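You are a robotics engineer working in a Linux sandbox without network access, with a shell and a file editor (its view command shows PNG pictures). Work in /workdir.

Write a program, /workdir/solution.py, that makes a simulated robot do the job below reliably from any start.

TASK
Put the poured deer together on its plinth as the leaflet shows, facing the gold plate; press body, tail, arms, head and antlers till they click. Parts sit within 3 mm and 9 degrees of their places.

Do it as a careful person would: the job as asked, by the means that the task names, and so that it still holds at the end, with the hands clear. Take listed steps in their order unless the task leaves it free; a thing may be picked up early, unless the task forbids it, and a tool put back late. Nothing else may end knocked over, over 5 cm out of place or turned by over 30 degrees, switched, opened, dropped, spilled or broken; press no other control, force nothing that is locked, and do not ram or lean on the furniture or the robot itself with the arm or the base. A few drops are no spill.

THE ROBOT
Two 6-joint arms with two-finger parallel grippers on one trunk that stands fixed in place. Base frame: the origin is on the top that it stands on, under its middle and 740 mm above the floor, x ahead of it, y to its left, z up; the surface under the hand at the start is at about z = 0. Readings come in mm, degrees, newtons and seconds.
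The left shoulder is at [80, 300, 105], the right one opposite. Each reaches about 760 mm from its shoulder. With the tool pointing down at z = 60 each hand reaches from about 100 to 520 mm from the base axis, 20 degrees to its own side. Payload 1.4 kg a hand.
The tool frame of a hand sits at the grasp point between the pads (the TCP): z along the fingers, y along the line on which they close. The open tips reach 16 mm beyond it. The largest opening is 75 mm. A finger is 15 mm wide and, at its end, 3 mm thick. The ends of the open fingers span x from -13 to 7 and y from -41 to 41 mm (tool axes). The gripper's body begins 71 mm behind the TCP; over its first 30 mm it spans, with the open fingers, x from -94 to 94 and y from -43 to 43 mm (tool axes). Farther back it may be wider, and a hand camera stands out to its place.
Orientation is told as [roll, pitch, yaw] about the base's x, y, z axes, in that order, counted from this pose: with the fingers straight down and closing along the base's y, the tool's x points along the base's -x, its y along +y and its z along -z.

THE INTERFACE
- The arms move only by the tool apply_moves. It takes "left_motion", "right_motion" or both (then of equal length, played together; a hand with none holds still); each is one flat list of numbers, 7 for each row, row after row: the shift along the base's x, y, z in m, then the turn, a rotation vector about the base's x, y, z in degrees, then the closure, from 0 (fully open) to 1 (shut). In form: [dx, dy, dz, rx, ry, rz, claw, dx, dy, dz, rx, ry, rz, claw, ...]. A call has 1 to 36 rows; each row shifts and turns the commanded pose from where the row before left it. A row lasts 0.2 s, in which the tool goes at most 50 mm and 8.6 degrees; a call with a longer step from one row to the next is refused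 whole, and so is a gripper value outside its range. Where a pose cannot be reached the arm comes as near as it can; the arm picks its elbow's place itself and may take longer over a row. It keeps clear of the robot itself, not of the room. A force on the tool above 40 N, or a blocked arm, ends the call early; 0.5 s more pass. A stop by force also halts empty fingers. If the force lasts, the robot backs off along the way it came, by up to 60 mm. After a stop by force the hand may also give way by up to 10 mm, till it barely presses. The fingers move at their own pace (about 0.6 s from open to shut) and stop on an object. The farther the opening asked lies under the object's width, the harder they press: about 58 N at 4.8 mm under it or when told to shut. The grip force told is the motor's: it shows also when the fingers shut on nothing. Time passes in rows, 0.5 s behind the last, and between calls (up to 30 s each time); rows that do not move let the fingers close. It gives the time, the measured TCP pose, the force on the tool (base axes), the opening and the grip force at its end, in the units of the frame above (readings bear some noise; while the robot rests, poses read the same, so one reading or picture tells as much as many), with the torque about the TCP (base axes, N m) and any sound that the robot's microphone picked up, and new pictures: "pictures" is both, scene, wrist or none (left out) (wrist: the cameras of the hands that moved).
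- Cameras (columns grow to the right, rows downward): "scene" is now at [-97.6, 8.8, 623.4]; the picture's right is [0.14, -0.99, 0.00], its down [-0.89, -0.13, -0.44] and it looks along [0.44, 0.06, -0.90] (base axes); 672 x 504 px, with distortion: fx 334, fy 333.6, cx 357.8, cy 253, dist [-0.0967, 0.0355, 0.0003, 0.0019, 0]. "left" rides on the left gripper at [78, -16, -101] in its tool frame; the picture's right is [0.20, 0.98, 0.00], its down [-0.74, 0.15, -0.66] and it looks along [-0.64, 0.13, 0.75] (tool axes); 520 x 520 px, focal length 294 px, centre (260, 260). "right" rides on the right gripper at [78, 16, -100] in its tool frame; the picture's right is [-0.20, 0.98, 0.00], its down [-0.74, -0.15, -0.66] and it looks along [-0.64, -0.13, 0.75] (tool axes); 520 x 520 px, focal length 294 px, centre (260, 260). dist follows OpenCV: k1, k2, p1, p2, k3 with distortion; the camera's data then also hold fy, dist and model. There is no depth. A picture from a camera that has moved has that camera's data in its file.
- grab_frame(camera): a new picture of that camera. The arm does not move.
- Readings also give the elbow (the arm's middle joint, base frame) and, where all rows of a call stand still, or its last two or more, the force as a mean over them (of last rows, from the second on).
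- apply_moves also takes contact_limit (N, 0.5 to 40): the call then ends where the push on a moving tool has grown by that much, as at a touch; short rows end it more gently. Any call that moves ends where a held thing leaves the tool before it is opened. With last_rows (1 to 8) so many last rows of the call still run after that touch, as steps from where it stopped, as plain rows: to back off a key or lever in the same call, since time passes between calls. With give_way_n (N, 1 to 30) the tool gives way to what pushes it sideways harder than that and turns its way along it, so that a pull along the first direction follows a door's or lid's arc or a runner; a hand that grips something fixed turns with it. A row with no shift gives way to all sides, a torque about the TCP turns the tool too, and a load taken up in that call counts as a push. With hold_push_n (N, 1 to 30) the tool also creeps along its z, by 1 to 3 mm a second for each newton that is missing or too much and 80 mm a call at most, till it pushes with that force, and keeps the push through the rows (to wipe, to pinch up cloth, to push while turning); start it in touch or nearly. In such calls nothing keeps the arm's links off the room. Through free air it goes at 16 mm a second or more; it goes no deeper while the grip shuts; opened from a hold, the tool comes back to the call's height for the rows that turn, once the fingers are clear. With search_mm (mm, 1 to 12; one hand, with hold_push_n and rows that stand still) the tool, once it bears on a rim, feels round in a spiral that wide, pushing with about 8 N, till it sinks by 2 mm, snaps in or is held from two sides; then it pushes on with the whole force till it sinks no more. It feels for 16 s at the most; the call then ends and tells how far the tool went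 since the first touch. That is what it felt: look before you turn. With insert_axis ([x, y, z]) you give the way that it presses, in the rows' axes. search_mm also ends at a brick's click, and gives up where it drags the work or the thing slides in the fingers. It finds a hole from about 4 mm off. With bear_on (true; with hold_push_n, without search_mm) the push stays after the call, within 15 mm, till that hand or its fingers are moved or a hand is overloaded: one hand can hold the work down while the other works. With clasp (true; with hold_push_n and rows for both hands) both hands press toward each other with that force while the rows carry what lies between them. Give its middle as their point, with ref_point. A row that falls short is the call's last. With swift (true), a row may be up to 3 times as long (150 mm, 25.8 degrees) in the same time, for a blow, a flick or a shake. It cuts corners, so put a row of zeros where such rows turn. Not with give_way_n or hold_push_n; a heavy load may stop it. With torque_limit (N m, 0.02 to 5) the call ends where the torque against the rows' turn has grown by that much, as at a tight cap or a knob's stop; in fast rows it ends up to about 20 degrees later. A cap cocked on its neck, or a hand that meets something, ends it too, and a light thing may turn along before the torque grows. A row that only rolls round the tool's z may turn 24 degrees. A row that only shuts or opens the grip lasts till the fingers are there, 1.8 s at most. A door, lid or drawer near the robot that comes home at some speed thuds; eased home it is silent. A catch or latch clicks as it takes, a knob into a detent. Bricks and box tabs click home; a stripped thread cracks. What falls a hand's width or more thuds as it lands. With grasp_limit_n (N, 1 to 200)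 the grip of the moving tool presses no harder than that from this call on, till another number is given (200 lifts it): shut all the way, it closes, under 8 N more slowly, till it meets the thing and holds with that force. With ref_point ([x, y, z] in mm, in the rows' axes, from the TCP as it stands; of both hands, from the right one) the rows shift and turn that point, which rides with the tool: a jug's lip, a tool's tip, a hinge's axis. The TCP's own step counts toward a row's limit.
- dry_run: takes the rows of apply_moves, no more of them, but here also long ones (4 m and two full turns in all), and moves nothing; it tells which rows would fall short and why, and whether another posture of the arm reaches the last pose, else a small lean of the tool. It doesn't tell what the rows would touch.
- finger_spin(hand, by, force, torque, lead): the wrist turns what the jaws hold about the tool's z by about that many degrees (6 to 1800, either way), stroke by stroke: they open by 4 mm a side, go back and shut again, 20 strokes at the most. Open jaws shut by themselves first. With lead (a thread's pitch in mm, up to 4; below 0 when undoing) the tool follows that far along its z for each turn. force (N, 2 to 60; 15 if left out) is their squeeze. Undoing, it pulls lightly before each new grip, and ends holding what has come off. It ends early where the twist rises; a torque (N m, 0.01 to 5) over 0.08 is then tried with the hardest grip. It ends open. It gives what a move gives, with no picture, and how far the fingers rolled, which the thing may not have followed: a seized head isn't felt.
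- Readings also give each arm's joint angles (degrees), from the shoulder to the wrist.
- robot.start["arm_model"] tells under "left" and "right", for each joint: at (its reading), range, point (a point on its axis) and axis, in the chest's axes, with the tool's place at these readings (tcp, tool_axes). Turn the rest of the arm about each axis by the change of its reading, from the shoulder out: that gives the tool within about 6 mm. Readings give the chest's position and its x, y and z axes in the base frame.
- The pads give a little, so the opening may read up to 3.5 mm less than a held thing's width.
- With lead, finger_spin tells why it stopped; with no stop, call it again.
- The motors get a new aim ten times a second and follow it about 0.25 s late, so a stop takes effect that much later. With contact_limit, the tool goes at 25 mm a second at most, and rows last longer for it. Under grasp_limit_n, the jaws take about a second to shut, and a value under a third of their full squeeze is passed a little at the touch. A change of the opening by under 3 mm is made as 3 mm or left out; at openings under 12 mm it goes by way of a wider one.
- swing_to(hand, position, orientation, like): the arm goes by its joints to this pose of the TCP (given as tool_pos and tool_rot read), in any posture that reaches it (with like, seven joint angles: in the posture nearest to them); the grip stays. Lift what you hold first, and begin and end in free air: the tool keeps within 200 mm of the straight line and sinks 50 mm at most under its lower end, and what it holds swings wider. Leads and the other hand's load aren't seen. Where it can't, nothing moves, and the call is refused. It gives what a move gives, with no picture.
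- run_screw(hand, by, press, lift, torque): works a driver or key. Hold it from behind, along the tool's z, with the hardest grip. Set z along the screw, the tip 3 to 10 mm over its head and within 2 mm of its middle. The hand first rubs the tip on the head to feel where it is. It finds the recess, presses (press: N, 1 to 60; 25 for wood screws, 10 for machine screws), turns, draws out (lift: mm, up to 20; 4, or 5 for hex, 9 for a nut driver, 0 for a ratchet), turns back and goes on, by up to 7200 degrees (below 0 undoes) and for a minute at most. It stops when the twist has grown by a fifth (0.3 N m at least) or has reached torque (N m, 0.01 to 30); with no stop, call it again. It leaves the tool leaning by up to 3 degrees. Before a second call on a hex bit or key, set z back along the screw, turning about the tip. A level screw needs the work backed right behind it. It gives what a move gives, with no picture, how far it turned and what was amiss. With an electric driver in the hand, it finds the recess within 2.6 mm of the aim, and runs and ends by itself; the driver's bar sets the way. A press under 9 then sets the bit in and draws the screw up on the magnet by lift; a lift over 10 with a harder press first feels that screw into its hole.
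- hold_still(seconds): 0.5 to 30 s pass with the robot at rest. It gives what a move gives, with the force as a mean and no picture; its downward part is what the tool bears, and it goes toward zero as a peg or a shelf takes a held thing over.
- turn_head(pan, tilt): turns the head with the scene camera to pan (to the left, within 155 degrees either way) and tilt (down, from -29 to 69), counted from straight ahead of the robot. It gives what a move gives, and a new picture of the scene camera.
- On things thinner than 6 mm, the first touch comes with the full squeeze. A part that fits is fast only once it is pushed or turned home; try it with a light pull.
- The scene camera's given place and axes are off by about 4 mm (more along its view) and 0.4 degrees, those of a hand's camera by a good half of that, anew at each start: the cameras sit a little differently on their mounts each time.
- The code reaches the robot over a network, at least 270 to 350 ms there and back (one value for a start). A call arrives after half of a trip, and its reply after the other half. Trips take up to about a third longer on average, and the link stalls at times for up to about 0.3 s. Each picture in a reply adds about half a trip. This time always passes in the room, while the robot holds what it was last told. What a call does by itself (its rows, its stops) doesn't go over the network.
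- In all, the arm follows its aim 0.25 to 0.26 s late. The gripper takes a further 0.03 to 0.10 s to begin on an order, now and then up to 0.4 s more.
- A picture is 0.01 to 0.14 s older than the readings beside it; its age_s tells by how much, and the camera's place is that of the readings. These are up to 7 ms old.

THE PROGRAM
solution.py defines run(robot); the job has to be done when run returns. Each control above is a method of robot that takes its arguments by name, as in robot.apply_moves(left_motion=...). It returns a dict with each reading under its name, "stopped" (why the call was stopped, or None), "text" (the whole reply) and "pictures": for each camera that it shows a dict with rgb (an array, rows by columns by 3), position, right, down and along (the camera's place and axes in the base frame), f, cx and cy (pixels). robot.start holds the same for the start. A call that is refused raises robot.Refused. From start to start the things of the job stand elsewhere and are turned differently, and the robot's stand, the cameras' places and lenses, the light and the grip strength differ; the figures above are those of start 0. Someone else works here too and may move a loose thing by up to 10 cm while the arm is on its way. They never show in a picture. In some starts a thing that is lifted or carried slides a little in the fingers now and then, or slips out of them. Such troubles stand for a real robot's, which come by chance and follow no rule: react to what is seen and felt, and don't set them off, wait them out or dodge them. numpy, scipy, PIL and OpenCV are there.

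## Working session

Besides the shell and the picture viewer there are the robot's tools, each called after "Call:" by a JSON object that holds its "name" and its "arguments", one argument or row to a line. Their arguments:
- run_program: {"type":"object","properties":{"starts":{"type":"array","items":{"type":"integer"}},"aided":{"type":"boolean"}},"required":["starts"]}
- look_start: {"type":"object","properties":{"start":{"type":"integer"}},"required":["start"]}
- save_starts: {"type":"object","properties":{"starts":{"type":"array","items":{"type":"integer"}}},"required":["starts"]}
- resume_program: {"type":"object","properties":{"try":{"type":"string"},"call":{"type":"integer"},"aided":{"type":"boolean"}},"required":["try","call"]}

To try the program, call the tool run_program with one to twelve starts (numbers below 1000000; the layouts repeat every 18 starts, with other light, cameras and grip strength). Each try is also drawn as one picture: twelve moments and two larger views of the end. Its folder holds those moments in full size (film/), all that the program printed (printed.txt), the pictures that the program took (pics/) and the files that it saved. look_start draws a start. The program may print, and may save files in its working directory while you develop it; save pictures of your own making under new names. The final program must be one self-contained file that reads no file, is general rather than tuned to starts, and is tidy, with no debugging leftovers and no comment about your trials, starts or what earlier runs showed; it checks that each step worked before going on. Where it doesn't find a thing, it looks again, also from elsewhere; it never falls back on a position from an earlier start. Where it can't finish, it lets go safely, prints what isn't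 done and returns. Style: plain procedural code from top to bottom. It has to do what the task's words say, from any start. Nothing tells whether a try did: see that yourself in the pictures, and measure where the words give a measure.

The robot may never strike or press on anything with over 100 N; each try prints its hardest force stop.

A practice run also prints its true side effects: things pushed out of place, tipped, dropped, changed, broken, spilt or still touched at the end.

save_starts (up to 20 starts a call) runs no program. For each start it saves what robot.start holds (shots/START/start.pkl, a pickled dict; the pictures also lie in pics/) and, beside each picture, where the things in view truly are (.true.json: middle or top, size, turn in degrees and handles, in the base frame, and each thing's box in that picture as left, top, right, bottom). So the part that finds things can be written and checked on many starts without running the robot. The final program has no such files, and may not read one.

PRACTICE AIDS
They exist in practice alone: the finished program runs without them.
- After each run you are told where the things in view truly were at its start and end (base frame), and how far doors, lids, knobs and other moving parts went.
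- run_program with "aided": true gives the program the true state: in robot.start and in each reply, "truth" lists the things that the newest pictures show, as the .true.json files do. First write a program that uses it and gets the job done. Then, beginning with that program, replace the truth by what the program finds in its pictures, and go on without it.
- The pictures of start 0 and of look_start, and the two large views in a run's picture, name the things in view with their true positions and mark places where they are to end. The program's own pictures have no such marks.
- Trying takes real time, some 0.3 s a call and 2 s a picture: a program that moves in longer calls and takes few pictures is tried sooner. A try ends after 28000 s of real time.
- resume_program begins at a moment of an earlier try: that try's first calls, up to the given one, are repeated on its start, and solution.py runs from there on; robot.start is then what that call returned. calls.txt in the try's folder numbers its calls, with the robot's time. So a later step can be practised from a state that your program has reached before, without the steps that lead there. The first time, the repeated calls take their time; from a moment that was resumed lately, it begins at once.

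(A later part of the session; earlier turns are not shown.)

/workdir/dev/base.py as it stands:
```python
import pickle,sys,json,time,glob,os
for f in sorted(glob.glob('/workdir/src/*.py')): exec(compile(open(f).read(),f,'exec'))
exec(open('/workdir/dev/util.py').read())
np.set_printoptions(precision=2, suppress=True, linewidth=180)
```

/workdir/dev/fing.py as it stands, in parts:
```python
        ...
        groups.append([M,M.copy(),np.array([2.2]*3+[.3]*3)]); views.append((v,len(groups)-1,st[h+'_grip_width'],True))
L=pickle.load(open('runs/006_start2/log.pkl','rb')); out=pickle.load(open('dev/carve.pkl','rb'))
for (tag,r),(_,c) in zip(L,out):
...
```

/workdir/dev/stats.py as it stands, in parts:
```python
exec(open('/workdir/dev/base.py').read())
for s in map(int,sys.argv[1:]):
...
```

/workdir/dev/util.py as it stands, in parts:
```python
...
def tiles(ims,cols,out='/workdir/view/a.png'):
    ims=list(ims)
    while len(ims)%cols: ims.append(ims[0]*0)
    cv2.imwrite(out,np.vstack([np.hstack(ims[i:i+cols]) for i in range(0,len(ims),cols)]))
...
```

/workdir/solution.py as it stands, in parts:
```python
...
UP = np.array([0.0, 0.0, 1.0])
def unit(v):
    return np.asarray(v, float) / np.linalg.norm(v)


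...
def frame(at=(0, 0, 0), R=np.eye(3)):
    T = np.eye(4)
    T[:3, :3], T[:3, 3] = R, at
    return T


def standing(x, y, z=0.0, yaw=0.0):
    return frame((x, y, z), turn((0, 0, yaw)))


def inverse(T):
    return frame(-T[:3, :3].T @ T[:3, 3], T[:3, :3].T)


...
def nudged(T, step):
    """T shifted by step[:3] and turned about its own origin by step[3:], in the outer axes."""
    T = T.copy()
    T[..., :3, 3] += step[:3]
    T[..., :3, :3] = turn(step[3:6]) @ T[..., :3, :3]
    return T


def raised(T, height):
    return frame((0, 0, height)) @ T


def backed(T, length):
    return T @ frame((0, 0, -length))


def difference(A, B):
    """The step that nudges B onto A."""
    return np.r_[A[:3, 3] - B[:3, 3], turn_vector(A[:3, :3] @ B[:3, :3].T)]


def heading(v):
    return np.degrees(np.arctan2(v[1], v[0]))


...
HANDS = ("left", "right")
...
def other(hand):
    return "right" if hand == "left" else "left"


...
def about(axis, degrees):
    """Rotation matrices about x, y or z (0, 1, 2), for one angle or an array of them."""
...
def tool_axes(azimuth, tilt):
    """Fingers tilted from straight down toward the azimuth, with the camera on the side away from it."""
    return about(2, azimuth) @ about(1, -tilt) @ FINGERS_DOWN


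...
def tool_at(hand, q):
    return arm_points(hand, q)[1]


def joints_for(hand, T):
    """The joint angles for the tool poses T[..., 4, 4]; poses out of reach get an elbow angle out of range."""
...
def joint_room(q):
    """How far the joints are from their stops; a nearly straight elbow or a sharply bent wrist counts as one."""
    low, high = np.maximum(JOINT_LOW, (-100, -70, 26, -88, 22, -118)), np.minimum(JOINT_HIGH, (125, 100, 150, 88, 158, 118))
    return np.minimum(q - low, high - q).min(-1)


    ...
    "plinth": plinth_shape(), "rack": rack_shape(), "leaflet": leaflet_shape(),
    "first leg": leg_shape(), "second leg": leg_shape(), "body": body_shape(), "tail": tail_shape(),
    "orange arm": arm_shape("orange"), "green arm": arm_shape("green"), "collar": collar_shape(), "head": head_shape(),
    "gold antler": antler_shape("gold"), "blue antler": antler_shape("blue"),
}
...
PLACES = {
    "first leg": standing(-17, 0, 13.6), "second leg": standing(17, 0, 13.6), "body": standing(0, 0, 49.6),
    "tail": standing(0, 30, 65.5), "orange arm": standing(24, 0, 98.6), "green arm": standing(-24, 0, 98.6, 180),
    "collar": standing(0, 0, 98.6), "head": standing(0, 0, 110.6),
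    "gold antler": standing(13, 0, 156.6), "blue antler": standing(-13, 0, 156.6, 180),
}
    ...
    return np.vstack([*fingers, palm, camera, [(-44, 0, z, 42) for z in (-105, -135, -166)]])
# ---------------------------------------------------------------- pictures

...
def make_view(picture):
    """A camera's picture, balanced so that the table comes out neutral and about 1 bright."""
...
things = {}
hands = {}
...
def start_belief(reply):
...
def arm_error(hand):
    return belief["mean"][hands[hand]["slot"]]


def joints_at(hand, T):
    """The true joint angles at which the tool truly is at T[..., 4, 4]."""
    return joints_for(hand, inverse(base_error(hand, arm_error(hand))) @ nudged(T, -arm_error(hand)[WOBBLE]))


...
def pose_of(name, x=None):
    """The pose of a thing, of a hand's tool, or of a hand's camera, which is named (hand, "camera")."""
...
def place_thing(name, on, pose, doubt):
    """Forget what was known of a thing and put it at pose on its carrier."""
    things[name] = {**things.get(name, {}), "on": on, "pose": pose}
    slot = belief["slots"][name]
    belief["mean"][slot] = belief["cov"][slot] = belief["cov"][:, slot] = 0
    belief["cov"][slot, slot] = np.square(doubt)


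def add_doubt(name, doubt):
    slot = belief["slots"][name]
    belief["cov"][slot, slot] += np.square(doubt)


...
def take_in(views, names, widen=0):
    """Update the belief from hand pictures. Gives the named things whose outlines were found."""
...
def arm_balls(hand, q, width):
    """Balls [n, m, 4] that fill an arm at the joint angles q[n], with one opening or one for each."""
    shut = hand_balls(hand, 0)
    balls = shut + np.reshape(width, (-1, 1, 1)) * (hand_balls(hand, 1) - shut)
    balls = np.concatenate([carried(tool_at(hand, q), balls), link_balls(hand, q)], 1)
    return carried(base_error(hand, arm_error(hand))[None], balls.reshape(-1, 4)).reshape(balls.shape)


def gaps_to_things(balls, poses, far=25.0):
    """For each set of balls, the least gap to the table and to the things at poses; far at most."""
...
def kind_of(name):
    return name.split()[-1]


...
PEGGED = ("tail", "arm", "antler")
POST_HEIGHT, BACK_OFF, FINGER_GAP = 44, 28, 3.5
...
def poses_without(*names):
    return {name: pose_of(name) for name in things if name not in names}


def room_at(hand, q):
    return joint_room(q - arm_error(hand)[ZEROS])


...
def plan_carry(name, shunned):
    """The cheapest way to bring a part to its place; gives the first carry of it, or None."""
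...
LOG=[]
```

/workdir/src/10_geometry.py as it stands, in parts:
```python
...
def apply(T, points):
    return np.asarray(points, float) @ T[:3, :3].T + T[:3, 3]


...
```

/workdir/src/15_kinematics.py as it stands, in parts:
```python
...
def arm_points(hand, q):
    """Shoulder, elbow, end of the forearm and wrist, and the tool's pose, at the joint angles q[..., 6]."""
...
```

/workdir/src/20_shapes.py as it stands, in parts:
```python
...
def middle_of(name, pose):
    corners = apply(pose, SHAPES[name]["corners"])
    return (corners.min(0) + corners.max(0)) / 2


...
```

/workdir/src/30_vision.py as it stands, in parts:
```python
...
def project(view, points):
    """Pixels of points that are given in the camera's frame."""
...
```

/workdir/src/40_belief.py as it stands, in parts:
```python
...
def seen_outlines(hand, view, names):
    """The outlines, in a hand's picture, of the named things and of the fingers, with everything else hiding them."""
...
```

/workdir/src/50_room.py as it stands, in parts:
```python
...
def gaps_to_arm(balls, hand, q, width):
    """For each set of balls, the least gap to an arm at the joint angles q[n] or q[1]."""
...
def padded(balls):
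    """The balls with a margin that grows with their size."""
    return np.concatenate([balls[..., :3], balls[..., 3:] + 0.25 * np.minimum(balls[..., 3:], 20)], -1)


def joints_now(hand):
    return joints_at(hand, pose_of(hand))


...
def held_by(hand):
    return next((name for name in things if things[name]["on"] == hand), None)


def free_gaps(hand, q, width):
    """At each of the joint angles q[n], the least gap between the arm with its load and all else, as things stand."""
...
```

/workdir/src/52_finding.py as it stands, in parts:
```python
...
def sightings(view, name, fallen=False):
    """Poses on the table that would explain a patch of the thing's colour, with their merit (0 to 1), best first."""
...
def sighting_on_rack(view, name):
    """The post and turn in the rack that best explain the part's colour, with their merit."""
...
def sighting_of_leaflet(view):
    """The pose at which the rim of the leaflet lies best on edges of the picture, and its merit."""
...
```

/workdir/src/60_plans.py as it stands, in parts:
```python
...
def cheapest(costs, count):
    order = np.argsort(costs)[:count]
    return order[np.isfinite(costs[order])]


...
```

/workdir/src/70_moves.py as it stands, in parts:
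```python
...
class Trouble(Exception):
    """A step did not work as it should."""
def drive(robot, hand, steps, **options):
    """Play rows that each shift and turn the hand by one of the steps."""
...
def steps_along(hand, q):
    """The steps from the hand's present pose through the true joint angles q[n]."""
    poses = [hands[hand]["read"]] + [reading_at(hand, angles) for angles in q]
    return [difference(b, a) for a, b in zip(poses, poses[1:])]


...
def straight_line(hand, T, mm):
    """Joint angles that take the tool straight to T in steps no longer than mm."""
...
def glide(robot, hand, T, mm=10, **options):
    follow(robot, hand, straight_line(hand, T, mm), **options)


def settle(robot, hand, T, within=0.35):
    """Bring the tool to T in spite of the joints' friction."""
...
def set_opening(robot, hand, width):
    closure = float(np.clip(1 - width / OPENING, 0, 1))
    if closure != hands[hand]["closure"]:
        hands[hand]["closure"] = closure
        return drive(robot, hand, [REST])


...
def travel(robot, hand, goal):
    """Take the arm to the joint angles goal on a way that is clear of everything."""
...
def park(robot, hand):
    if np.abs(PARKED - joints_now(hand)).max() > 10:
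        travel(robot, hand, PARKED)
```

```bash
cd /workdir; cat > src/75_looking.py <<'EOF'
# ---------------------------------------------------------------- looking

ON_TABLE = ("rack", "plinth", "body", "head", "first leg", "second leg", "collar", "orange arm", "green arm")
IN_RACK = ("gold antler", "blue antler", "tail")
SEEN_WELL, LEAST_MERIT = 0.6, 0.33


@cache
def camera_turns():
    """Turns of a camera, each with the downward ray that then passes clear above the fingers in its picture."""
    R = Rotation.random(16000, random_state=np.random.default_rng(0)).as_matrix()
    rays = R @ unit((0, -0.3, 1))
    return R[rays[:, 2] < -0.2], rays[rays[:, 2] < -0.2]


def viewing_joints(hand, point, distance, dislike, subjects=(), partner_at=()):
    """Joint angles at which a hand's camera has a free view of the point, from a direction that is little disliked."""
    R, rays = (np.repeat(column, 3, axis=0) for column in camera_turns())
    far = np.tile((1, 1.25, 1.6), len(rays) // 3)
    cameras = np.tile(np.eye(4), (len(rays), 1, 1))
    cameras[:, :3, :3], cameras[:, :3, 3] = R, point - rays * distance * far[:, None]
    q = joints_at(hand, cameras @ inverse(hands[hand]["mount"]))
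    room = room_at(hand, q)
    costs = np.where(room > 6, dislike(rays) + 3 * (far - 1) + np.abs(q - joints_now(hand)).max(1) / 200 - np.minimum(room, 20) / 40, np.inf)
    order, partner = cheapest(costs, 900), other(hand)
    for some in (order[i:i + 150] for i in range(0, len(order), 150)):
        balls = padded(arm_balls(hand, q[some], hands[hand]["width"]))
        sight = point - rays[some, None] * np.arange(24, 110, 5)[:, None]
        sight = np.concatenate([sight, np.full(sight.shape[:2] + (1,), 3.0)], -1)
        gaps = np.minimum(free_gaps(hand, q[some], hands[hand]["width"]) - 14, gaps_to_things(sight, poses_without(*subjects)))
        for angles in (joints_now(partner), *partner_at):
            width = hands[partner]["width"] + 2 * FINGER_GAP
            gaps = np.minimum.reduce([gaps, gaps_to_arm(balls, partner, angles[None], width) - 20,
                                      gaps_to_arm(sight, partner, angles[None], hands[partner]["width"])])
        if (gaps > 0).any():
            return q[some[np.argmax(gaps > 0)]]
    return None


def from_above(elevation):
    return lambda rays: ((np.degrees(np.arcsin(-rays[:, 2])) - elevation) / 20) ** 2


def hand_view(robot, hand):
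    view = make_view(robot.grab_frame(camera=hand)["pictures"][hand])
    hands[hand]["read"] = view["pose"] @ inverse(hands[hand]["mount"])
    view["pose"] = pose_of((hand, "camera"))
    return view


def scene_view(robot):
    return make_view(robot.grab_frame(camera="scene")["pictures"]["scene"])


def table_doubt(name, pose, spread):
    upright = pose[2, 2] > 0.99 and kind_of(name) not in PEGGED
    return (spread, spread, 0.05, 0.05, 0.05, 6) if upright else (spread, spread, 1.5, 5, 5, 8)


def find_in(view, name, spread=10):
    """Put a loose thing where the picture's colours best speak for it. Tells whether they do anywhere."""
    options = [(merit, None, pose) for merit, pose in sightings(view, name, things.get(name, {}).get("fallen", False))]
    if name in IN_RACK and "rack" in things:
        merit, pose = sighting_on_rack(view, name)
        options = [option for option in options if things.get(name, {}).get("fallen")] + [(merit + 0.3, "rack", pose)]
    merit, on, pose = max(options, key=lambda option: option[0], default=(0, None, None))
    if merit < LEAST_MERIT:
        return False
    place_thing(name, on, pose, (0.5, 0.5, 0.3, 2.5, 2.5, 3) if on else table_doubt(name, pose, spread))
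    things[name]["checked"] = False
    return True


def study(views, reach=330):
    """Update the belief from hand pictures. Gives the share of each thing's outline that was found."""
    eyes = [view["pose"][:3, 3] for view in views.values()]
    names = [name for name, pose in poses_without("leaflet").items() if np.linalg.norm(eyes - pose[:3, 3], axis=1).min() < reach]
    met = take_in(views, names + [hand for hand in views if not held_by(hand)])
    for hand, view in views.items():
        view["pose"] = pose_of((hand, "camera"))
    return {name: share for name, (share, _) in met.items()}


def look(robot, *cameras):
    return study({hand: hand_view(robot, hand) for hand in cameras})


def nearer_hand(point):
    return "left" if point[1] > 0 else "right"


def aim_camera(robot, point, distance, dislike, subjects=(), hand=None):
    """Bring a free hand's camera to bear on the point. Gives that hand."""
    for each in [hand] if hand else (nearer_hand(point), other(nearer_hand(point))):
        if held_by(each):
            continue
        if not held_by(other(each)):
            park(robot, other(each))
        q = viewing_joints(each, point, distance, dislike, subjects)
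        if q is not None:
            travel(robot, each, q)
            return each
    raise Trouble("no camera gets a free view")


def inspect(robot, name, elevation=55):
    """Look closely at where a loose thing is believed to be, and settle how it lies. Tells whether it is there."""
    hand = aim_camera(robot, middle_of(name, pose_of(name)), 230 if name == "rack" else 170, from_above(elevation), [name])
    view = hand_view(robot, hand)
    if things[name]["on"] == "rack":
        study({hand: view})
    found = find_in(view, name)
    things[name]["checked"] = found and study({hand: view}).get(name, 0) > SEEN_WELL
    return things[name]["checked"]


def seek(robot, name):
    """Find a loose thing: where it was last seen, then with the head's camera, then with the hands' all over the table."""
    if name in things and inspect(robot, name):
        return
    for hand in HANDS:
        if not held_by(hand):
            park(robot, hand)
    if find_in(scene_view(robot), name) and (inspect(robot, name) or inspect(robot, name, 75)):
        return
    things.pop(name, None)
    for x, y in ((300, 380), (180, 120), (430, 150), (430, -150), (180, -120), (300, -380)):
        hand = aim_camera(robot, np.array([x, y, 0.0]), 300, from_above(65))
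        if find_in(hand_view(robot, hand), name) and inspect(robot, name):
            return
    raise Trouble(f"the {name} is nowhere to be seen")


def survey(robot):
    """Find all the things, first from afar and then from close by."""
    start_belief(robot.start)
    take_in({hand: make_view(robot.start["pictures"][hand]) for hand in HANDS}, HANDS)
    view = make_view(robot.start["pictures"]["scene"])
    for parked in (False, True):
        place_thing("leaflet", None, sighting_of_leaflet(view)[1], np.zeros(6))
        for name in ON_TABLE + IN_RACK:
            find_in(view, name)
        if not parked:
            for hand in HANDS:
                park(robot, hand)
            things.clear()
            view = scene_view(robot)
    for name in sorted(ON_TABLE + IN_RACK, key=lambda name: (name in IN_RACK, name not in things, name in things and pose_of(name)[1, 3])):
        if not things.get(name, {}).get("checked"):
            seek(robot, name)
EOF
cat > dev/debug.py <<'EOF'
# ---- development hooks
import pickle as _pickle, time as _time, copy as _copy
np.set_printoptions(precision=1, suppress=True, linewidth=200)
DBG={'calls':0,'truth':[], 'log':[], 'reply':None,'t0':_time.time()}
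def say(*a): print(f"[{DBG['calls']}]",*a)
class _Spy:
    def __init__(s,robot): s._r=robot; s.start=robot.start; s.Refused=robot.Refused
    def __getattr__(s,k):
        f=getattr(s._r,k)
        def g(**kw):
            r=f(**kw); DBG['calls']+=1; DBG['reply']=r
            if r.get('truth'): DBG['truth']=r['truth']
            if k=='grab_frame': DBG.setdefault('pics',{})[kw['camera']]=(DBG['calls'],r['pictures'][kw['camera']])
            extra=[l for l in r['text'].split('\n') if not l.startswith(('left_','right_','time_s','chest','head pan','left joints','right joints')) and l.strip()]
            if k!='grab_frame' and (extra or r.get('stopped')) : say('  ~',k,r.get('stopped'),' | '.join(extra)[:400])
            return r
        return g
def snapshot(): return _copy.deepcopy((things,hands,belief))
def restore(s):
    for a,b in zip((things,hands,belief),_copy.deepcopy(s)): a.clear(); a.update(b)
_study=study
def short(n): return n if n in HANDS else ''.join(w[:2] for w in n.split()) if ' ' in n else n[:4]
def study(views,*a,**k):
    before=snapshot(); t=_time.process_time(); met=_study(views,*a,**k)
    DBG['log'].append({'call':DBG['calls'],'pics':{h:DBG['pics'][h] for h in views},'before':before,'after':snapshot(),'truth':DBG['truth'],'met':met})
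    say('look',''.join(h[0] for h in views),' '.join(f'{short(n)}:{s:.2f}' for n,s in met.items()),f'{_time.process_time()-t:.1f}s')
    return met
def dump():
    for e in DBG['log']:
        e['pics']={h:(c,{k:(cv2.imencode('.png',v)[1] if k=='rgb' else v) for k,v in p.items()}) for h,(c,p) in e['pics'].items()}
    _pickle.dump(DBG['log'],open('log.pkl','wb'))
    say('real time',int(_time.time()-DBG['t0']),'cpu',int(_time.process_time()))
EOF
cat > dev/e6.py <<'EOF'
def run(robot):
    robot=_Spy(robot)
    try:
        survey(robot)
        for n in things: say(n,things[n]['on'],middle_of(n,pose_of(n)),round(heading(pose_of(n)[:3,0])))
        for h in HANDS: say(h,arm_error(h))
        h='left'; park(robot,'right'); T=frame((300,150,110),tool_axes(0,10)); travel(robot,h,joints_at(h,T)); rng=np.random.default_rng(0)
        for k in range(6):
            T2=nudged(T,rng.normal(size=6)*(3,3,3,1,1,1)) if k else T
            out=[]
            for i in range(4):
                out.append(difference(T2,pose_of(h))); glide(robot,h,T2,5)
            say('settle',*out,difference(T2,pose_of(h)))
        T=pose_of(h)
        for i in range(1,6):
            drive(robot,h,[np.r_[0,0,-4,0,0,0]]*2); say('down',difference(pose_of(h),T),DBG['reply']['left_force'])
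        print(DBG['reply']['text'])
    finally: dump()
EOF
cat src/*.py dev/debug.py dev/e6.py > solution.py
```

```text
(no output)
```

Call:
{"name": "run_program", "arguments": {
  "starts": [0],
  "aided": true
}}

```text
start 0: the program ran to its end; ended at 156 s after 67 calls; force stops 0; side effects: none; picture: runs/009_start0/film.png
truly, at the start (base frame, mm): figure plinth middle [196.0, 44.0, 32.0], turned -109.0 degrees; deer leg middle [153.0, 228.0, 18.0], turned 179.0 degrees; deer leg middle [285.0, 173.0, 18.0], turned 28.0 degrees; bell collar middle [494.0, -184.0, 6.0], turned 89.0 degrees; deer body middle [345.0, 87.0, 37.0], turned -157.0 degrees; deer head middle [310.0, 409.0, 23.0], turned -176.0 degrees; deer tail middle [348.0, -90.0, 51.0], turned -91.0 degrees; deer arm middle [168.0, -120.0, 10.0], turned -53.0 degrees; antler middle [337.0, -48.0, 61.0], turned 179.0 degrees; deer arm middle [391.0, -327.0, 10.0], turned 111.0 degrees; antler middle [336.0, -174.0, 61.0], turned -1.0 degrees; deer leaflet middle [577.0, 189.0, 133.0], turned -79.0 degrees; figure parts rack middle [344.0, -90.0, 22.0], turned -91.0 degrees
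truly, at the end (base frame, mm): figure plinth middle [196.0, 44.0, 32.0], turned -109.0 degrees; deer leg middle [153.0, 228.0, 18.0], turned 179.0 degrees; deer leg middle [285.0, 173.0, 18.0], turned 28.0 degrees; bell collar middle [494.0, -184.0, 6.0], turned 89.0 degrees; deer body middle [345.0, 87.0, 37.0], turned -157.0 degrees; deer head middle [310.0, 409.0, 23.0], turned -176.0 degrees; deer tail middle [348.0, -90.0, 51.0], turned -91.0 degrees; deer arm middle [168.0, -120.0, 10.0], turned -53.0 degrees; antler middle [337.0, -48.0, 61.0], turned 179.0 degrees; deer arm middle [391.0, -327.0, 10.0], turned 111.0 degrees; antler middle [336.0, -174.0, 61.0], turned -1.0 degrees; figure parts rack middle [344.0, -90.0, 22.0], turned -91.0 degrees; deer leaflet middle [577.0, 189.0, 133.0], turned -79.0 degrees
0.4] -92
[36] gold antler rack [328.2 -48.9  61.5] 180
[36] left [-0.6 -0.1 -1.4  0.2 -0.3  0.  -0.  -0.4  0.4  1.3 -1.1 -1.5  0.   0.   0.4  0.7 -0.9  2.1  1.3 -0.2 -0.4  0.2  0.   0.  -0.1  0.   0.   0. ]
[36] right [ 1.1 -0.9 -0.6 -0.2 -1.2 -0.1 -0.2  0.6  0.6  1.8 -1.4 -0.9  0.   0.   0.3  1.1  0.1  0.3  0.6  0.1 -0.4 -0.1  0.  -0.3 -0.2 -0.1  0.1 -0. ]
[42] settle [-2.5 -2.  -0.6  0.1  0.2  0. ] [ 1.5  0.2  2.  -0.  -0.2  0.1] [ 1.4 -0.5  0.6 -0.1 -0.3 -0. ] [-0.4  0.5 -1.2 -0.   0.1 -0. ] [-0.4 -0.3 -0.7  0.1  0.  -0.1]
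[46] settle [-0.  -0.7  1.2  0.2 -0.5  0.3] [-0.   0.1  0.5  0.1 -0.2  0.2] [-0.1 -0.   0.4 -0.1 -0.  -0.2] [ 0.1 -0.2  0.2 -0.1 -0.1 -0.2] [ 0.3 -0.3 -0.4 -0.2  0.1  0.1]
[50] settle [ 3.8  2.9 -4.5 -1.5 -0.  -0.2] [ 0.9  1.9 -0.3 -0.3  0.4  0.2] [-0.4 -1.  -0.   0.3 -0.   0. ] [ 0.1 -0.6 -0.4  0.3 -0.   0. ] [ 0.3 -0.  -0.4 -0.1 -0.1 -0.4]
[54] settle [-10.6  -3.5  -2.1   0.4   0.   -0.8] [-0.2 -0.1  1.4 -0.   0.   0.2] [-0.1 -0.4  1.  -0.1  0.   0.2] [-0.2 -0.4 -0.4 -0.1 -0.1  0.2] [ 0.1  1.2 -1.6 -0.  -0.1 -0.4]
[58] settle [ 8.3  4.9  1.7  2.1 -0.2  0.3] [ 0.3  0.2  0.4  0.2  0.3 -0.1] [-0.6  0.8  0.1 -0.1 -0.2 -0. ] [-0.1  0.5  0.2 -0.1 -0.3 -0. ] [ 0.3  0.1 -0.4  0.1  0.1 -0.1]
[62] settle [ 1.8 -2.7 -2.2 -2.2  0.3 -0.2] [-0.2  0.1  0.  -0.1  0.1  0.5] [ 0.5 -0.1  0.2 -0.1 -0.1  0.1] [ 0.2 -0.6  0.2 -0.1 -0.1  0.1] [-0.4  0.  -1.4  0.2  0.3 -0.3]
[63] down [ 0.9  0.6 -6.8 -0.1 -0.3  0.2] [1.1, 0.2, 0.2]
[64] down [ -0.3   0.9 -15.7  -0.1  -0.2   0.2] [-0.2, 0.8, -0.3]
[65] down [  0.3   1.4 -21.7  -0.2  -0.3   0.2] [-0.1, 0.5, 0.7]
[66] down [  0.8   1.2 -30.8  -0.2  -0.4   0.2] [-0.4, 0.0, 0.5]
[67] down [  0.8   1.4 -39.2  -0.2  -0.4   0.3] [-0.3, -0.1, 0.2]
time_s: 156.3
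left_tool_pos: [314.0, 148.8, 72.0]
left_tool_rot: [-1.8, -12.9, 2.7]
left_force: [-0.3, -0.1, 0.2]
left_torque: [0.0, 0.01, 0.01]
left_grip_width: 74.9
left_grip_force: 0.0
left_joint angles: [29.3, 3.4, 0.0, 112.4, 52.3, 95.2, 31.2]
left_elbow: [91.1, 282.6, 368.8]
right_tool_pos: [217.0, -523.3, 274.3]
right_tool_rot: [0.2, -48.4, -56.4]
right_force: [-0.1, 0.0, -0.4]
right_torque: [0.01, 0.03, -0.02]
right_grip_width: 74.9
right_grip_force: 0.0
right_joint angles: [-54.3, -26.3, 0.0, 100.4, 57.5, 91.3, 1.3]
right_elbow: [3.8, -221.2, 342.1]
left joints allow a turn about the tool's z of: [160.0, -90.0]
chest position: [-0.1, -0.1, 105.0]
chest axes: [[1.0, 0.0, 0.0], [0.0, 1.0, 0.0], [0.0, 0.0, 1.0]]
head pan, tilt: [8.0, 63.6]
[67] real time 104 cpu 27
```

```bash
cd /workdir; head -32 runs/009_start0/printed.txt
```

```text
[5] look r coll:0.79 grar:0.97 right:0.98 0.3s
[7] look r coll:0.99 grar:0.82 right:0.97 0.2s
[9] look r rack:0.95 plin:0.95 orar:0.80 blan:0.71 right:0.96 0.5s
[11] look r rack:0.80 plin:0.90 coll:0.97 blan:0.94 tail:0.76 right:0.93 0.6s
[14] look l plin:0.95 body:1.00 orar:0.99 left:0.89 0.5s
[16] look l rack:0.78 body:0.97 sele:0.98 left:0.83 0.6s
[18] look l body:0.97 head:1.00 sele:0.99 left:0.93 0.3s
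[20] look l body:0.95 file:0.99 sele:1.00 left:0.94 0.4s
[22] look l head:0.94 left:0.95 0.3s
[25] look r rack:0.79 coll:0.96 blan:1.00 tail:0.80 right:0.97 0.4s
[25] look r rack:0.79 coll:0.96 blan:1.00 tail:0.80 right:0.97 0.3s
[27] look r rack:0.91 body:0.88 blan:0.93 tail:0.86 right:0.94 0.4s
[27] look r rack:0.91 body:0.89 blan:0.94 tail:0.91 right:0.94 0.4s
[36] look r rack:0.87 body:0.94 coll:0.98 tail:1.00 goan:0.92 right:0.98 0.5s
[36] look r rack:0.88 body:0.93 coll:0.98 tail:1.00 goan:0.92 right:0.98 0.5s
[36] leaflet None [537.3 184.8 132.5] -79
[36] rack None [335.7 -90.8  22. ] 89
[36] plinth None [186.6  42.9  32. ] -109
[36] body None [334.1  86.   36.5] -157
[36] head None [302.4 408.5  23. ] -176
[36] first leg None [143.9 229.1  18. ] -5
[36] second leg None [275.3 172.4  18. ] -8
[36] collar None [ 484.7 -185.     6. ] 89
[36] orange arm None [ 160.7 -124.    10. ] -53
[36] green arm None [ 384.4 -328.7   10.5] -70
[36] blue antler rack [ 327.  -174.7   61.5] 179
[36] tail rack [338.5 -91.1  50.4] -92
[36] gold antler rack [328.2 -48.9  61.5] 180
[36] left [-0.6 -0.1 -1.4  0.2 -0.3  0.  -0.  -0.4  0.4  1.3 -1.1 -1.5  0.   0.   0.4  0.7 -0.9  2.1  1.3 -0.2 -0.4  0.2  0.   0.  -0.1  0.   0.   0. ]
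[36] right [ 1.1 -0.9 -0.6 -0.2 -1.2 -0.1 -0.2  0.6  0.6  1.8 -1.4 -0.9  0.   0.   0.3  1.1  0.1  0.3  0.6  0.1 -0.4 -0.1  0.  -0.3 -0.2 -0.1  0.1 -0. ]
[42] settle [-2.5 -2.  -0.6  0.1  0.2  0. ] [ 1.5  0.2  2.  -0.  -0.2  0.1] [ 1.4 -0.5  0.6 -0.1 -0.3 -0. ] [-0.4  0.5 -1.2 -0.   0.1 -0. ] [-0.4 -0.3 -0.7  0.1  0.  -0.1]
[46] settle [-0.  -0.7  1.2  0.2 -0.5  0.3] [-0.   0.1  0.5  0.1 -0.2  0.2] [-0.1 -0.   0.4 -0.1 -0.  -0.2] [ 0.1 -0.2  0.2 -0.1 -0.1 -0.2] [ 0.3 -0.3 -0.4 -0.2  0.1  0.1]
```

View /workdir/runs/009_start0/film.png

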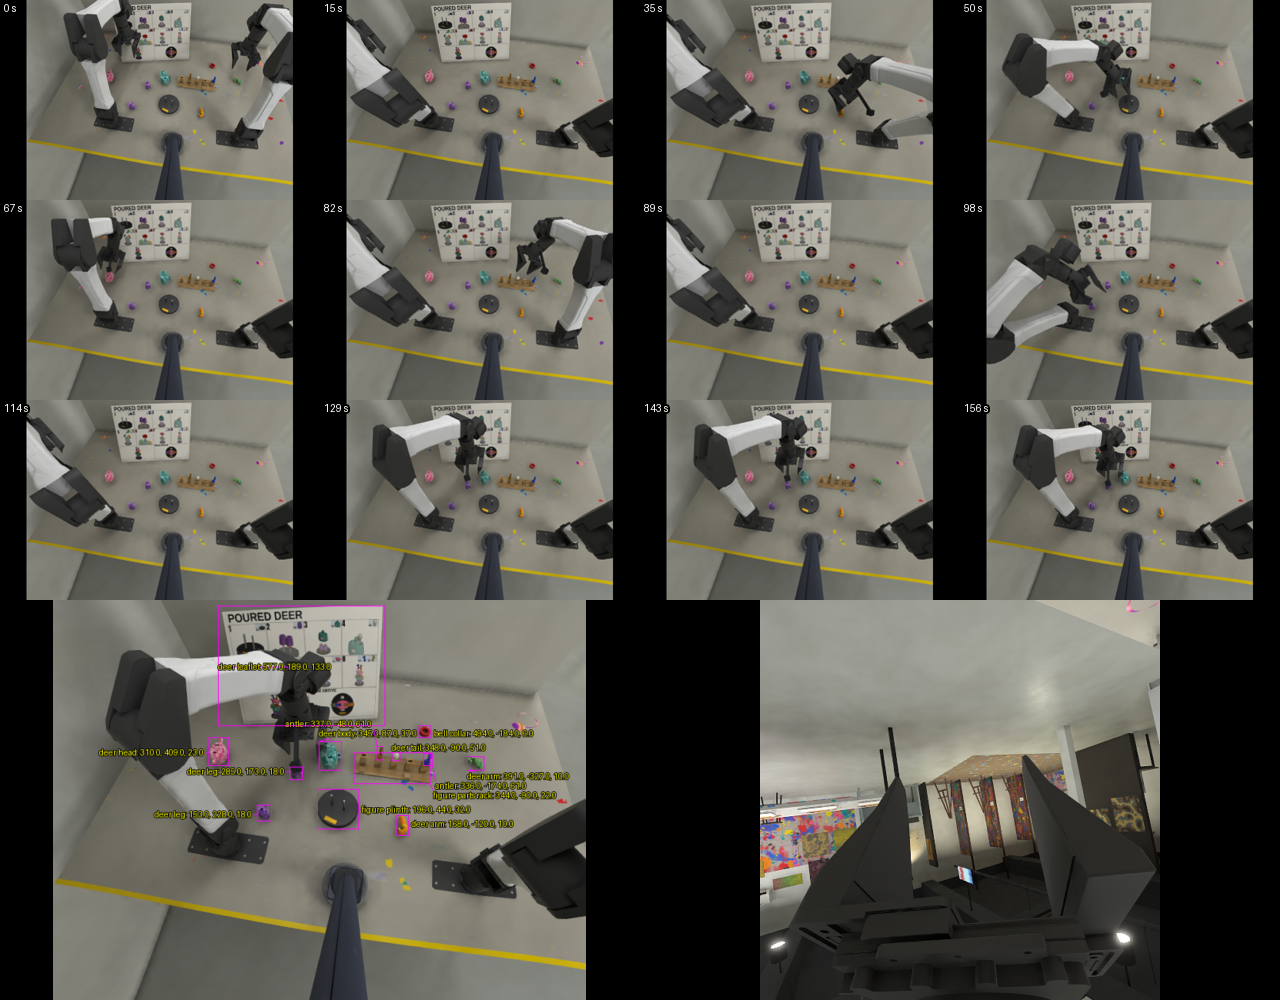

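```bash
cd /workdir; cat > src/80_handling.py <<'EOF'
# ---------------------------------------------------------------- handling parts

GRIP_N = 40
HELD_DOUBT = (1, 0.4, 1, 2, 3, 2)
SEATED_DOUBT = (0.25, 0.25, 0.25, 0.7, 0.7, 1.5)


def expect(seen, *names):
    for name in names:
        if name is not None and name not in seen:
            raise Trouble(f"the {name} is not where it should be")


def reach_for(robot, hand, name, grasp, width, cameras):
    """Bring the open fingers round a part, steering by pictures."""
    set_opening(robot, hand, width + 2 * FINGER_GAP)
    for back in (BACK_OFF + 45, BACK_OFF):
        q = joints_at(hand, backed(pose_of(name) @ grasp, back))
        if back == BACK_OFF or room_at(hand, q) > 3 and free_gaps(hand, q[None], hands[hand]["width"])[0] > 8:
            travel(robot, hand, q)
            expect(look(robot, *cameras), name)
    settle(robot, hand, backed(pose_of(name) @ grasp, BACK_OFF), 1.2)
    glide(robot, hand, pose_of(name) @ grasp, 7)
    expect(look(robot, *cameras), name)
    settle(robot, hand, pose_of(name) @ grasp, 0.7)


def grip(robot, hand, name, grasp, width):
    """Shut the fingers on a part."""
    pose = inverse(pose_of(hand)) @ pose_of(name)
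    hands[hand]["closure"] = 1.0
    drive(robot, hand, [REST], grasp_limit_n=GRIP_N)
    if not width - 5.5 < hands[hand]["width"] < width + 3:
        raise Trouble(f"the fingers missed the {name}")
    place_thing(name, hand, frame((0, -(pose @ grasp)[1, 3], 0)) @ pose, HELD_DOUBT)
    things[name]["width"] = width


def pick(robot, name, plan):
    hand = plan["hand"]
    park(robot, other(hand))
    reach_for(robot, hand, name, plan["grasp"], plan["width"], [hand])
    grip(robot, hand, name, plan["grasp"], plan["width"])
    glide(robot, hand, raised(pose_of(hand), LIFT + 2), 5)
    expect(look(robot, hand), name)


def let_go(robot, hand, width):
    set_opening(robot, hand, width + 2 * FINGER_GAP)
    glide(robot, hand, backed(pose_of(hand), BACK_OFF), 7)


def hand_over(robot, name, plan):
    giver, taker = plan["hand"], plan["to"]
    park(robot, taker)
    travel(robot, giver, joints_at(giver, plan["pose"] @ plan["grasp"]))
    add_doubt(name, np.multiply(HELD_DOUBT, 0.5))
    reach_for(robot, taker, name, plan["hold"], plan["span"], HANDS)
    grip(robot, taker, name, plan["hold"], plan["span"])
    let_go(robot, giver, plan["width"])
    expect(look(robot, *HANDS), name)


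def post_watcher(robot, hand, point, subjects, poses):
    """Bring the other hand's camera to watch the point from the side while the hand works through the poses."""
    own = (poses[0] @ hands[hand]["mount"])[:3, 3]

    def dislike(rays):
        return from_above(28)(rays) + 3 * (rays @ unit(point - own)) ** 2

    q = viewing_joints(other(hand), point, 135, dislike, subjects, [joints_at(hand, T) for T in poses])
    if q is None:
        return [hand]
    travel(robot, other(hand), q)
    return list(HANDS)


def put(robot, name, plan):
    hand, on, pose = plan["hand"], plan["to"], plan["pose"]
    final = on == PLACES[name][0]
    mouth = MOUTH[kind_of(name)] if on else 0

    def goal(height):
        return raised(pose_of(on) @ pose, height) @ inverse(things[name]["pose"])

    park(robot, other(hand))
    travel(robot, hand, joints_at(hand, goal(mouth + 7)))
    add_doubt(name, np.multiply(HELD_DOUBT, 0.5))
    expect(look(robot, hand), name, on)
    cameras = [hand]
    if on:
        point = (pose_of(on) @ pose)[:3, 3] + (mouth + 3) * UP
        cameras = post_watcher(robot, hand, point, [name, on], [goal(mouth + 7), goal(0), backed(goal(0), BACK_OFF)])
    for height in (mouth + 5, mouth + 2.5):
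        settle(robot, hand, goal(height), 0.5)
        expect(look(robot, *cameras), name)
    settle(robot, hand, goal(mouth + 2))
    trace("above", hand, goal(0))
    for height in (mouth - 3, mouth / 2 - 2, 0)[2 * (mouth == 0):]:
        drive(robot, hand, steps_along(hand, straight_line(hand, goal(height), 2)), contact_limit=6)
        trace("down", hand, goal(0))
    if final and kind_of(name) not in ("leg", "collar"):
        drive(robot, hand, [REST] * 10, hold_push_n=25, insert_axis=[0, 0, -1])
        trace("pressed", hand, goal(0))
    look(robot, *cameras)
    trace("seen", hand, goal(0))
    place_thing(name, on, inverse(pose_of(on)) @ pose_of(name), (1, 1, 1.5, 3, 3, 3))
    let_go(robot, hand, plan["width"])
    expect(look(robot, *cameras), name)
    say("left", name, difference(things[name]["pose"], pose))
    if final:
        place_thing(name, on, pose if kind_of(name) == "leg" else PLACES[name][1], SEATED_DOUBT)
    elif on is None:
        place_thing(name, on, standing(*pose_of(name)[:2, 3], 0, heading(pose_of(name)[:3, 0])), table_doubt(name, pose, 2))


def bring(robot, name):
    for _ in range(8):
        plan = plan_carry(name, [])
        if plan is None:
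            raise Trouble(f"no way to bring the {name}")
        say("plan", name, plan["hand"], "to", plan["to"], round(plan["cost"], 1))
        if things[name]["on"] not in HANDS:
            pick(robot, name, plan)
        elif plan["to"] in HANDS:
            hand_over(robot, name, plan)
        else:
            put(robot, name, plan)
            if plan["to"] == PLACES[name][0]:
                return
EOF
cat >> dev/debug.py <<'EOF'
def trace(tag,hand,T):
    r=DBG['reply']; say(tag,difference(pose_of(hand),T),'F',r.get(hand+'_force'),'w',r.get(hand+'_grip_width'))
EOF
cat > dev/e7.py <<'EOF'
def run(robot):
    robot=_Spy(robot)
    try:
        survey(robot)
        for name in PLACES: bring(robot,name)
    except Trouble as t: say('TROUBLE',t)
    finally: dump()
EOF
sed -i "s/^            extra=\[l for l in r\['text'\].split('\\\\n') if not l.startswith((/&'truth','The true',/" dev/debug.py
cat src/*.py dev/debug.py dev/e7.py > solution.py
```

```text
(no output)
```

Call:
{"name": "run_program", "arguments": {
  "starts": [0],
  "aided": true
}}

```text
start 0: the program ran to its end; ended at 135 s after 45 calls; force stops 0; side effects: none; picture: runs/010_start0/film.png
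truly, at the start (base frame, mm): figure plinth middle [196.0, 44.0, 32.0], turned -109.0 degrees; deer leg middle [153.0, 228.0, 18.0], turned 179.0 degrees; deer leg middle [285.0, 173.0, 18.0], turned 28.0 degrees; bell collar middle [494.0, -184.0, 6.0], turned 89.0 degrees; deer body middle [345.0, 87.0, 37.0], turned -157.0 degrees; deer head middle [310.0, 409.0, 23.0], turned -176.0 degrees; deer tail middle [348.0, -90.0, 51.0], turned -91.0 degrees; deer arm middle [168.0, -120.0, 10.0], turned -53.0 degrees; antler middle [337.0, -48.0, 61.0], turned 179.0 degrees; deer arm middle [391.0, -327.0, 10.0], turned 111.0 degrees; antler middle [336.0, -174.0, 61.0], turned -1.0 degrees; deer leaflet middle [577.0, 189.0, 133.0], turned -79.0 degrees; figure parts rack middle [344.0, -90.0, 22.0], turned -91.0 degrees
truly, at the end (base frame, mm): figure plinth middle [196.0, 44.0, 32.0], turned -109.0 degrees; deer leg middle [153.0, 228.0, 18.0], turned 179.0 degrees; deer leg middle [285.0, 173.0, 18.0], turned 28.0 degrees; bell collar middle [494.0, -184.0, 6.0], turned 89.0 degrees; deer body middle [345.0, 87.0, 37.0], turned -157.0 degrees; deer head middle [310.0, 409.0, 23.0], turned -176.0 degrees; deer tail middle [348.0, -90.0, 51.0], turned -91.0 degrees; deer arm middle [168.0, -120.0, 10.0], turned -53.0 degrees; antler middle [337.0, -48.0, 61.0], turned 179.0 degrees; deer arm middle [391.0, -327.0, 10.0], turned 111.0 degrees; antler middle [336.0, -174.0, 61.0], turned -1.0 degrees; figure parts rack middle [344.0, -90.0, 22.0], turned -91.0 degrees; deer leaflet middle [577.0, 189.0, 133.0], turned -79.0 degrees
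[5] look r coll:0.79 grar:0.96 right:0.98 0.3s
[7] look r coll:0.98 grar:0.86 right:0.98 0.2s
[9] look r rack:0.98 plin:0.98 orar:0.82 blan:0.83 right:0.97 0.6s
[11] look r rack:0.83 plin:0.88 coll:0.97 blan:0.94 tail:0.71 right:0.92 0.6s
[14] look l plin:0.96 body:1.00 orar:1.00 left:0.88 0.5s
[16] look l rack:0.79 body:0.96 sele:0.99 left:0.83 0.8s
[18] look l body:0.95 head:1.00 sele:0.98 left:0.94 0.3s
[20] look l body:0.95 file:0.98 sele:0.94 left:0.94 0.4s
[22] look l head:0.95 left:0.95 0.2s
[25] look r rack:0.80 coll:1.00 blan:1.00 tail:0.80 right:0.96 0.3s
[25] look r rack:0.79 coll:0.98 blan:1.00 tail:0.80 right:0.96 0.3s
[27] look r rack:0.88 body:0.89 coll:0.94 blan:0.92 tail:0.95 right:0.94 0.8s
[27] look r rack:0.88 body:0.90 coll:0.94 blan:0.93 tail:0.95 right:0.93 0.7s
[36] look r rack:0.91 body:0.93 coll:0.98 tail:0.88 goan:0.95 right:0.98 0.4s
[36] look r rack:0.91 body:0.93 coll:0.98 tail:0.91 goan:0.95 right:0.98 0.4s
[36] plan first leg left to plinth 0.4
[40] look l plin:0.97 file:0.99 sele:1.00 left:0.93 0.4s
[42] look l plin:0.93 file:0.98 left:0.94 0.3s
[45]   ~ apply_moves None left hand out of reach, approached as far as the arm can: row 5 (row 5: the arm would meet the robot's body; short by 6.0 mm and 0.0 degrees)
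[45] TROUBLE the left arm stopped on its way: out of reach
[45] real time 105 cpu 33
```

```bash
cd /workdir; cat > dev/logs.py <<'EOF'
exec(open('/workdir/dev/base.py').read())
import copy
def load(run):
    d=glob.glob(f'/workdir/runs/{int(run):03d}_*')[0]
    L=pickle.load(open(d+'/log.pkl','rb'))
    return L
def restore(s):
    for a,b in zip((things,hands,belief),copy.deepcopy(s)): a.clear(); a.update(b)
def pic(e,h):
    p=dict(e['pics'][h][1]); p['rgb']=cv2.imdecode(p['rgb'],1); return p
def overlay(e,h,which='after',centre=None,half=60,size=520,draw=True):
    restore(e[which]); p=pic(e,h); v=make_view(p)
    if which=='before' or True: hands[h]['read']=v['pose']@inverse(hands[h]['mount'])
    im=p['rgb'][:,:,::-1].copy(); x0=y0=0; sc=size/520
    if centre is not None:
        c=apply(inverse(pose_of((h,'camera'))),centre); uv=project(v,c); r=int(min(260,half*v['focal'][0]/c[2]))
        x0,y0=np.clip(np.round(uv).astype(int),-100,620)-r; sc=size/(2*r)
        im=cv2.copyMakeBorder(im,400,400,400,400,0)[y0+400:y0+400+2*r,x0+400:x0+400+2*r]
    im=cv2.resize(im,(size,size),interpolation=cv2.INTER_CUBIC)
    if draw:
        for n,l in seen_outlines(h,v,[n for n in things if n!='leaflet']+list(HANDS)).items():
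            for q in l['pixel']: cv2.circle(im,tuple(np.round((q-[x0,y0]+0.5)*sc-0.5).astype(int).tolist()),1 if sc>1.5 else 0,(0,255,255) if n in e['met'] else (0,0,255),-1)
    im=im[::-1,::-1].copy(); cv2.putText(im,f"{e['call']} {h}",(5,15),0,0.5,(255,255,0),1)
    return im
EOF
cat > dev/t4.py <<'EOF'
exec(open('/workdir/dev/logs.py').read())
L=load(10); e=L[-1]; restore(e['after'])
q=joints_now('left'); print(q, pose_of('left')); print(arm_points('left',q)[0])
T=backed(pose_of('left'),-22); q=joints_at('left',T); print(q,arm_points('left',q)[0], apply(T,[78,-16,-101]))
tiles([overlay(L[-2],'left'),overlay(e,'left')],2)
EOF
python dev/t4.py
```

```text
[ 39.85  -7.07 131.07  71.49  90.    -0.87] [[ -0.73   0.65  -0.2  149.55]
 [  0.63   0.76   0.18 225.27]
 [  0.27   0.    -0.96  59.02]
 [  0.     0.     0.     1.  ]]
[[ 75.43 287.12 105.  ]
 [ 50.5  307.93 367.  ]
 [231.98 156.45 279.68]
 [216.89 169.05 208.75]]
[ 39.84  -6.36 135.69  66.16  90.    -0.88] [[ 75.43 287.12 105.  ]
 [ 52.97 305.87 367.37]
 [227.47 160.27 258.49]
 [212.37 172.87 187.56]] [ 97.78 248.31 155.82]
```

View /workdir/view/a.png

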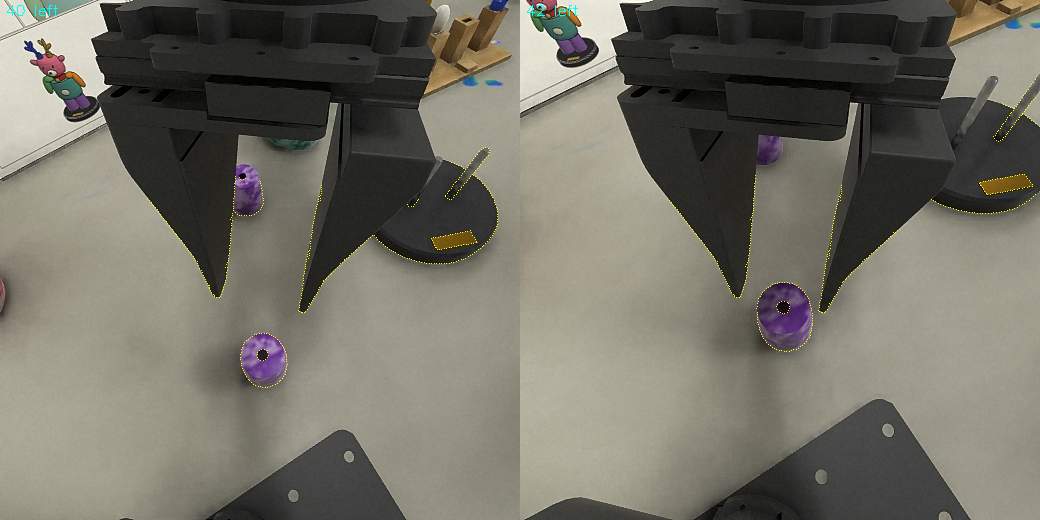

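```bash
cd /workdir; cat > dev/e8.py <<'EOF'
def run(robot):
    import pickle
    start_belief(robot.start); rng=np.random.default_rng(1); LOG=[]
    park(robot,'right'); h='left'
    mid=np.array([20.,-5,100,40,90,0]); travel(robot,h,mid); q0=joints_for(h,hands[h]['read'])
    while len(LOG)<500:
        kind=len(LOG)%5
        p=[rng.uniform((60,150,20),(230,450,200)),rng.uniform((60,150,20),(230,450,200)),rng.uniform((60,150,20),(230,450,200)),rng.uniform((20,-100,20),(200,150,250)),rng.uniform((60,-300,20),(250,-100,250))][kind]
        T=frame(p,tool_axes(rng.uniform(-180,180),rng.uniform(0,90))@about(2,rng.uniform(-180,180)))
        q=joints_for(h,T)
        if joint_room(q)<3: continue
        Q=np.r_[np.linspace(q0,q0+0.6*(q-q0),7),np.linspace(q0+0.6*(q-q0),q,31)[1:]]
        P=tool_at(h,Q)
        try: r=robot.dry_run(left_motion=[float(x) for X,Y in zip(P,P[1:]) for d in [difference(Y,X)] for x in (*d[:3]/1000,*d[3:],0.5)])
        except robot.Refused as e: print(e); continue
        LOG.append((Q[1:],r['text']))
    pickle.dump(LOG,open('log.pkl','wb'))
    for q,t in LOG[:6]: print(t[:300])
EOF
cat src/*.py dev/e8.py > solution.py
```

```text
(no output)
```

Call:
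{"name": "run_program", "arguments": {
  "starts": [0],
  "aided": true
}}

```text
start 0: the program ran to its end; ended at 188 s after 502 calls; force stops 0; side effects: none; picture: runs/011_start0/film.png
truly, at the start (base frame, mm): figure plinth middle [196.0, 44.0, 32.0], turned -109.0 degrees; deer leg middle [153.0, 228.0, 18.0], turned 179.0 degrees; deer leg middle [285.0, 173.0, 18.0], turned 28.0 degrees; bell collar middle [494.0, -184.0, 6.0], turned 89.0 degrees; deer body middle [345.0, 87.0, 37.0], turned -157.0 degrees; deer head middle [310.0, 409.0, 23.0], turned -176.0 degrees; deer tail middle [348.0, -90.0, 51.0], turned -91.0 degrees; deer arm middle [168.0, -120.0, 10.0], turned -53.0 degrees; antler middle [337.0, -48.0, 61.0], turned 179.0 degrees; deer arm middle [391.0, -327.0, 10.0], turned 111.0 degrees; antler middle [336.0, -174.0, 61.0], turned -1.0 degrees; deer leaflet middle [577.0, 189.0, 133.0], turned -79.0 degrees; figure parts rack middle [344.0, -90.0, 22.0], turned -91.0 degrees
truly, at the end (base frame, mm): figure plinth middle [196.0, 44.0, 32.0], turned -109.0 degrees; deer leg middle [153.0, 228.0, 18.0], turned 179.0 degrees; deer leg middle [285.0, 173.0, 18.0], turned 28.0 degrees; bell collar middle [494.0, -184.0, 6.0], turned 89.0 degrees; deer body middle [345.0, 87.0, 37.0], turned -157.0 degrees; deer head middle [310.0, 409.0, 23.0], turned -176.0 degrees; deer tail middle [348.0, -90.0, 51.0], turned -91.0 degrees; deer arm middle [168.0, -120.0, 10.0], turned -53.0 degrees; antler middle [337.0, -48.0, 61.0], turned 179.0 degrees; deer arm middle [391.0, -327.0, 10.0], turned 111.0 degrees; antler middle [336.0, -174.0, 61.0], turned -1.0 degrees; deer leaflet middle [577.0, 189.0, 133.0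], turned -79.0 degrees; figure parts rack middle [344.0, -90.0, 22.0], turned -91.0 degrees
every row is in reach
every row is in reach
every row is in reach
left hand would fall short: row 33, 34, 35, 36 (row 33: the arm would meet the robot's body; short by 8.0 mm and 3.0 degrees; no clear posture reaches the last pose from here; it does with the tool turned by [3.0, 14.0, 5.0] degrees about the base axes)
every row is in reach
every row is in reach
```

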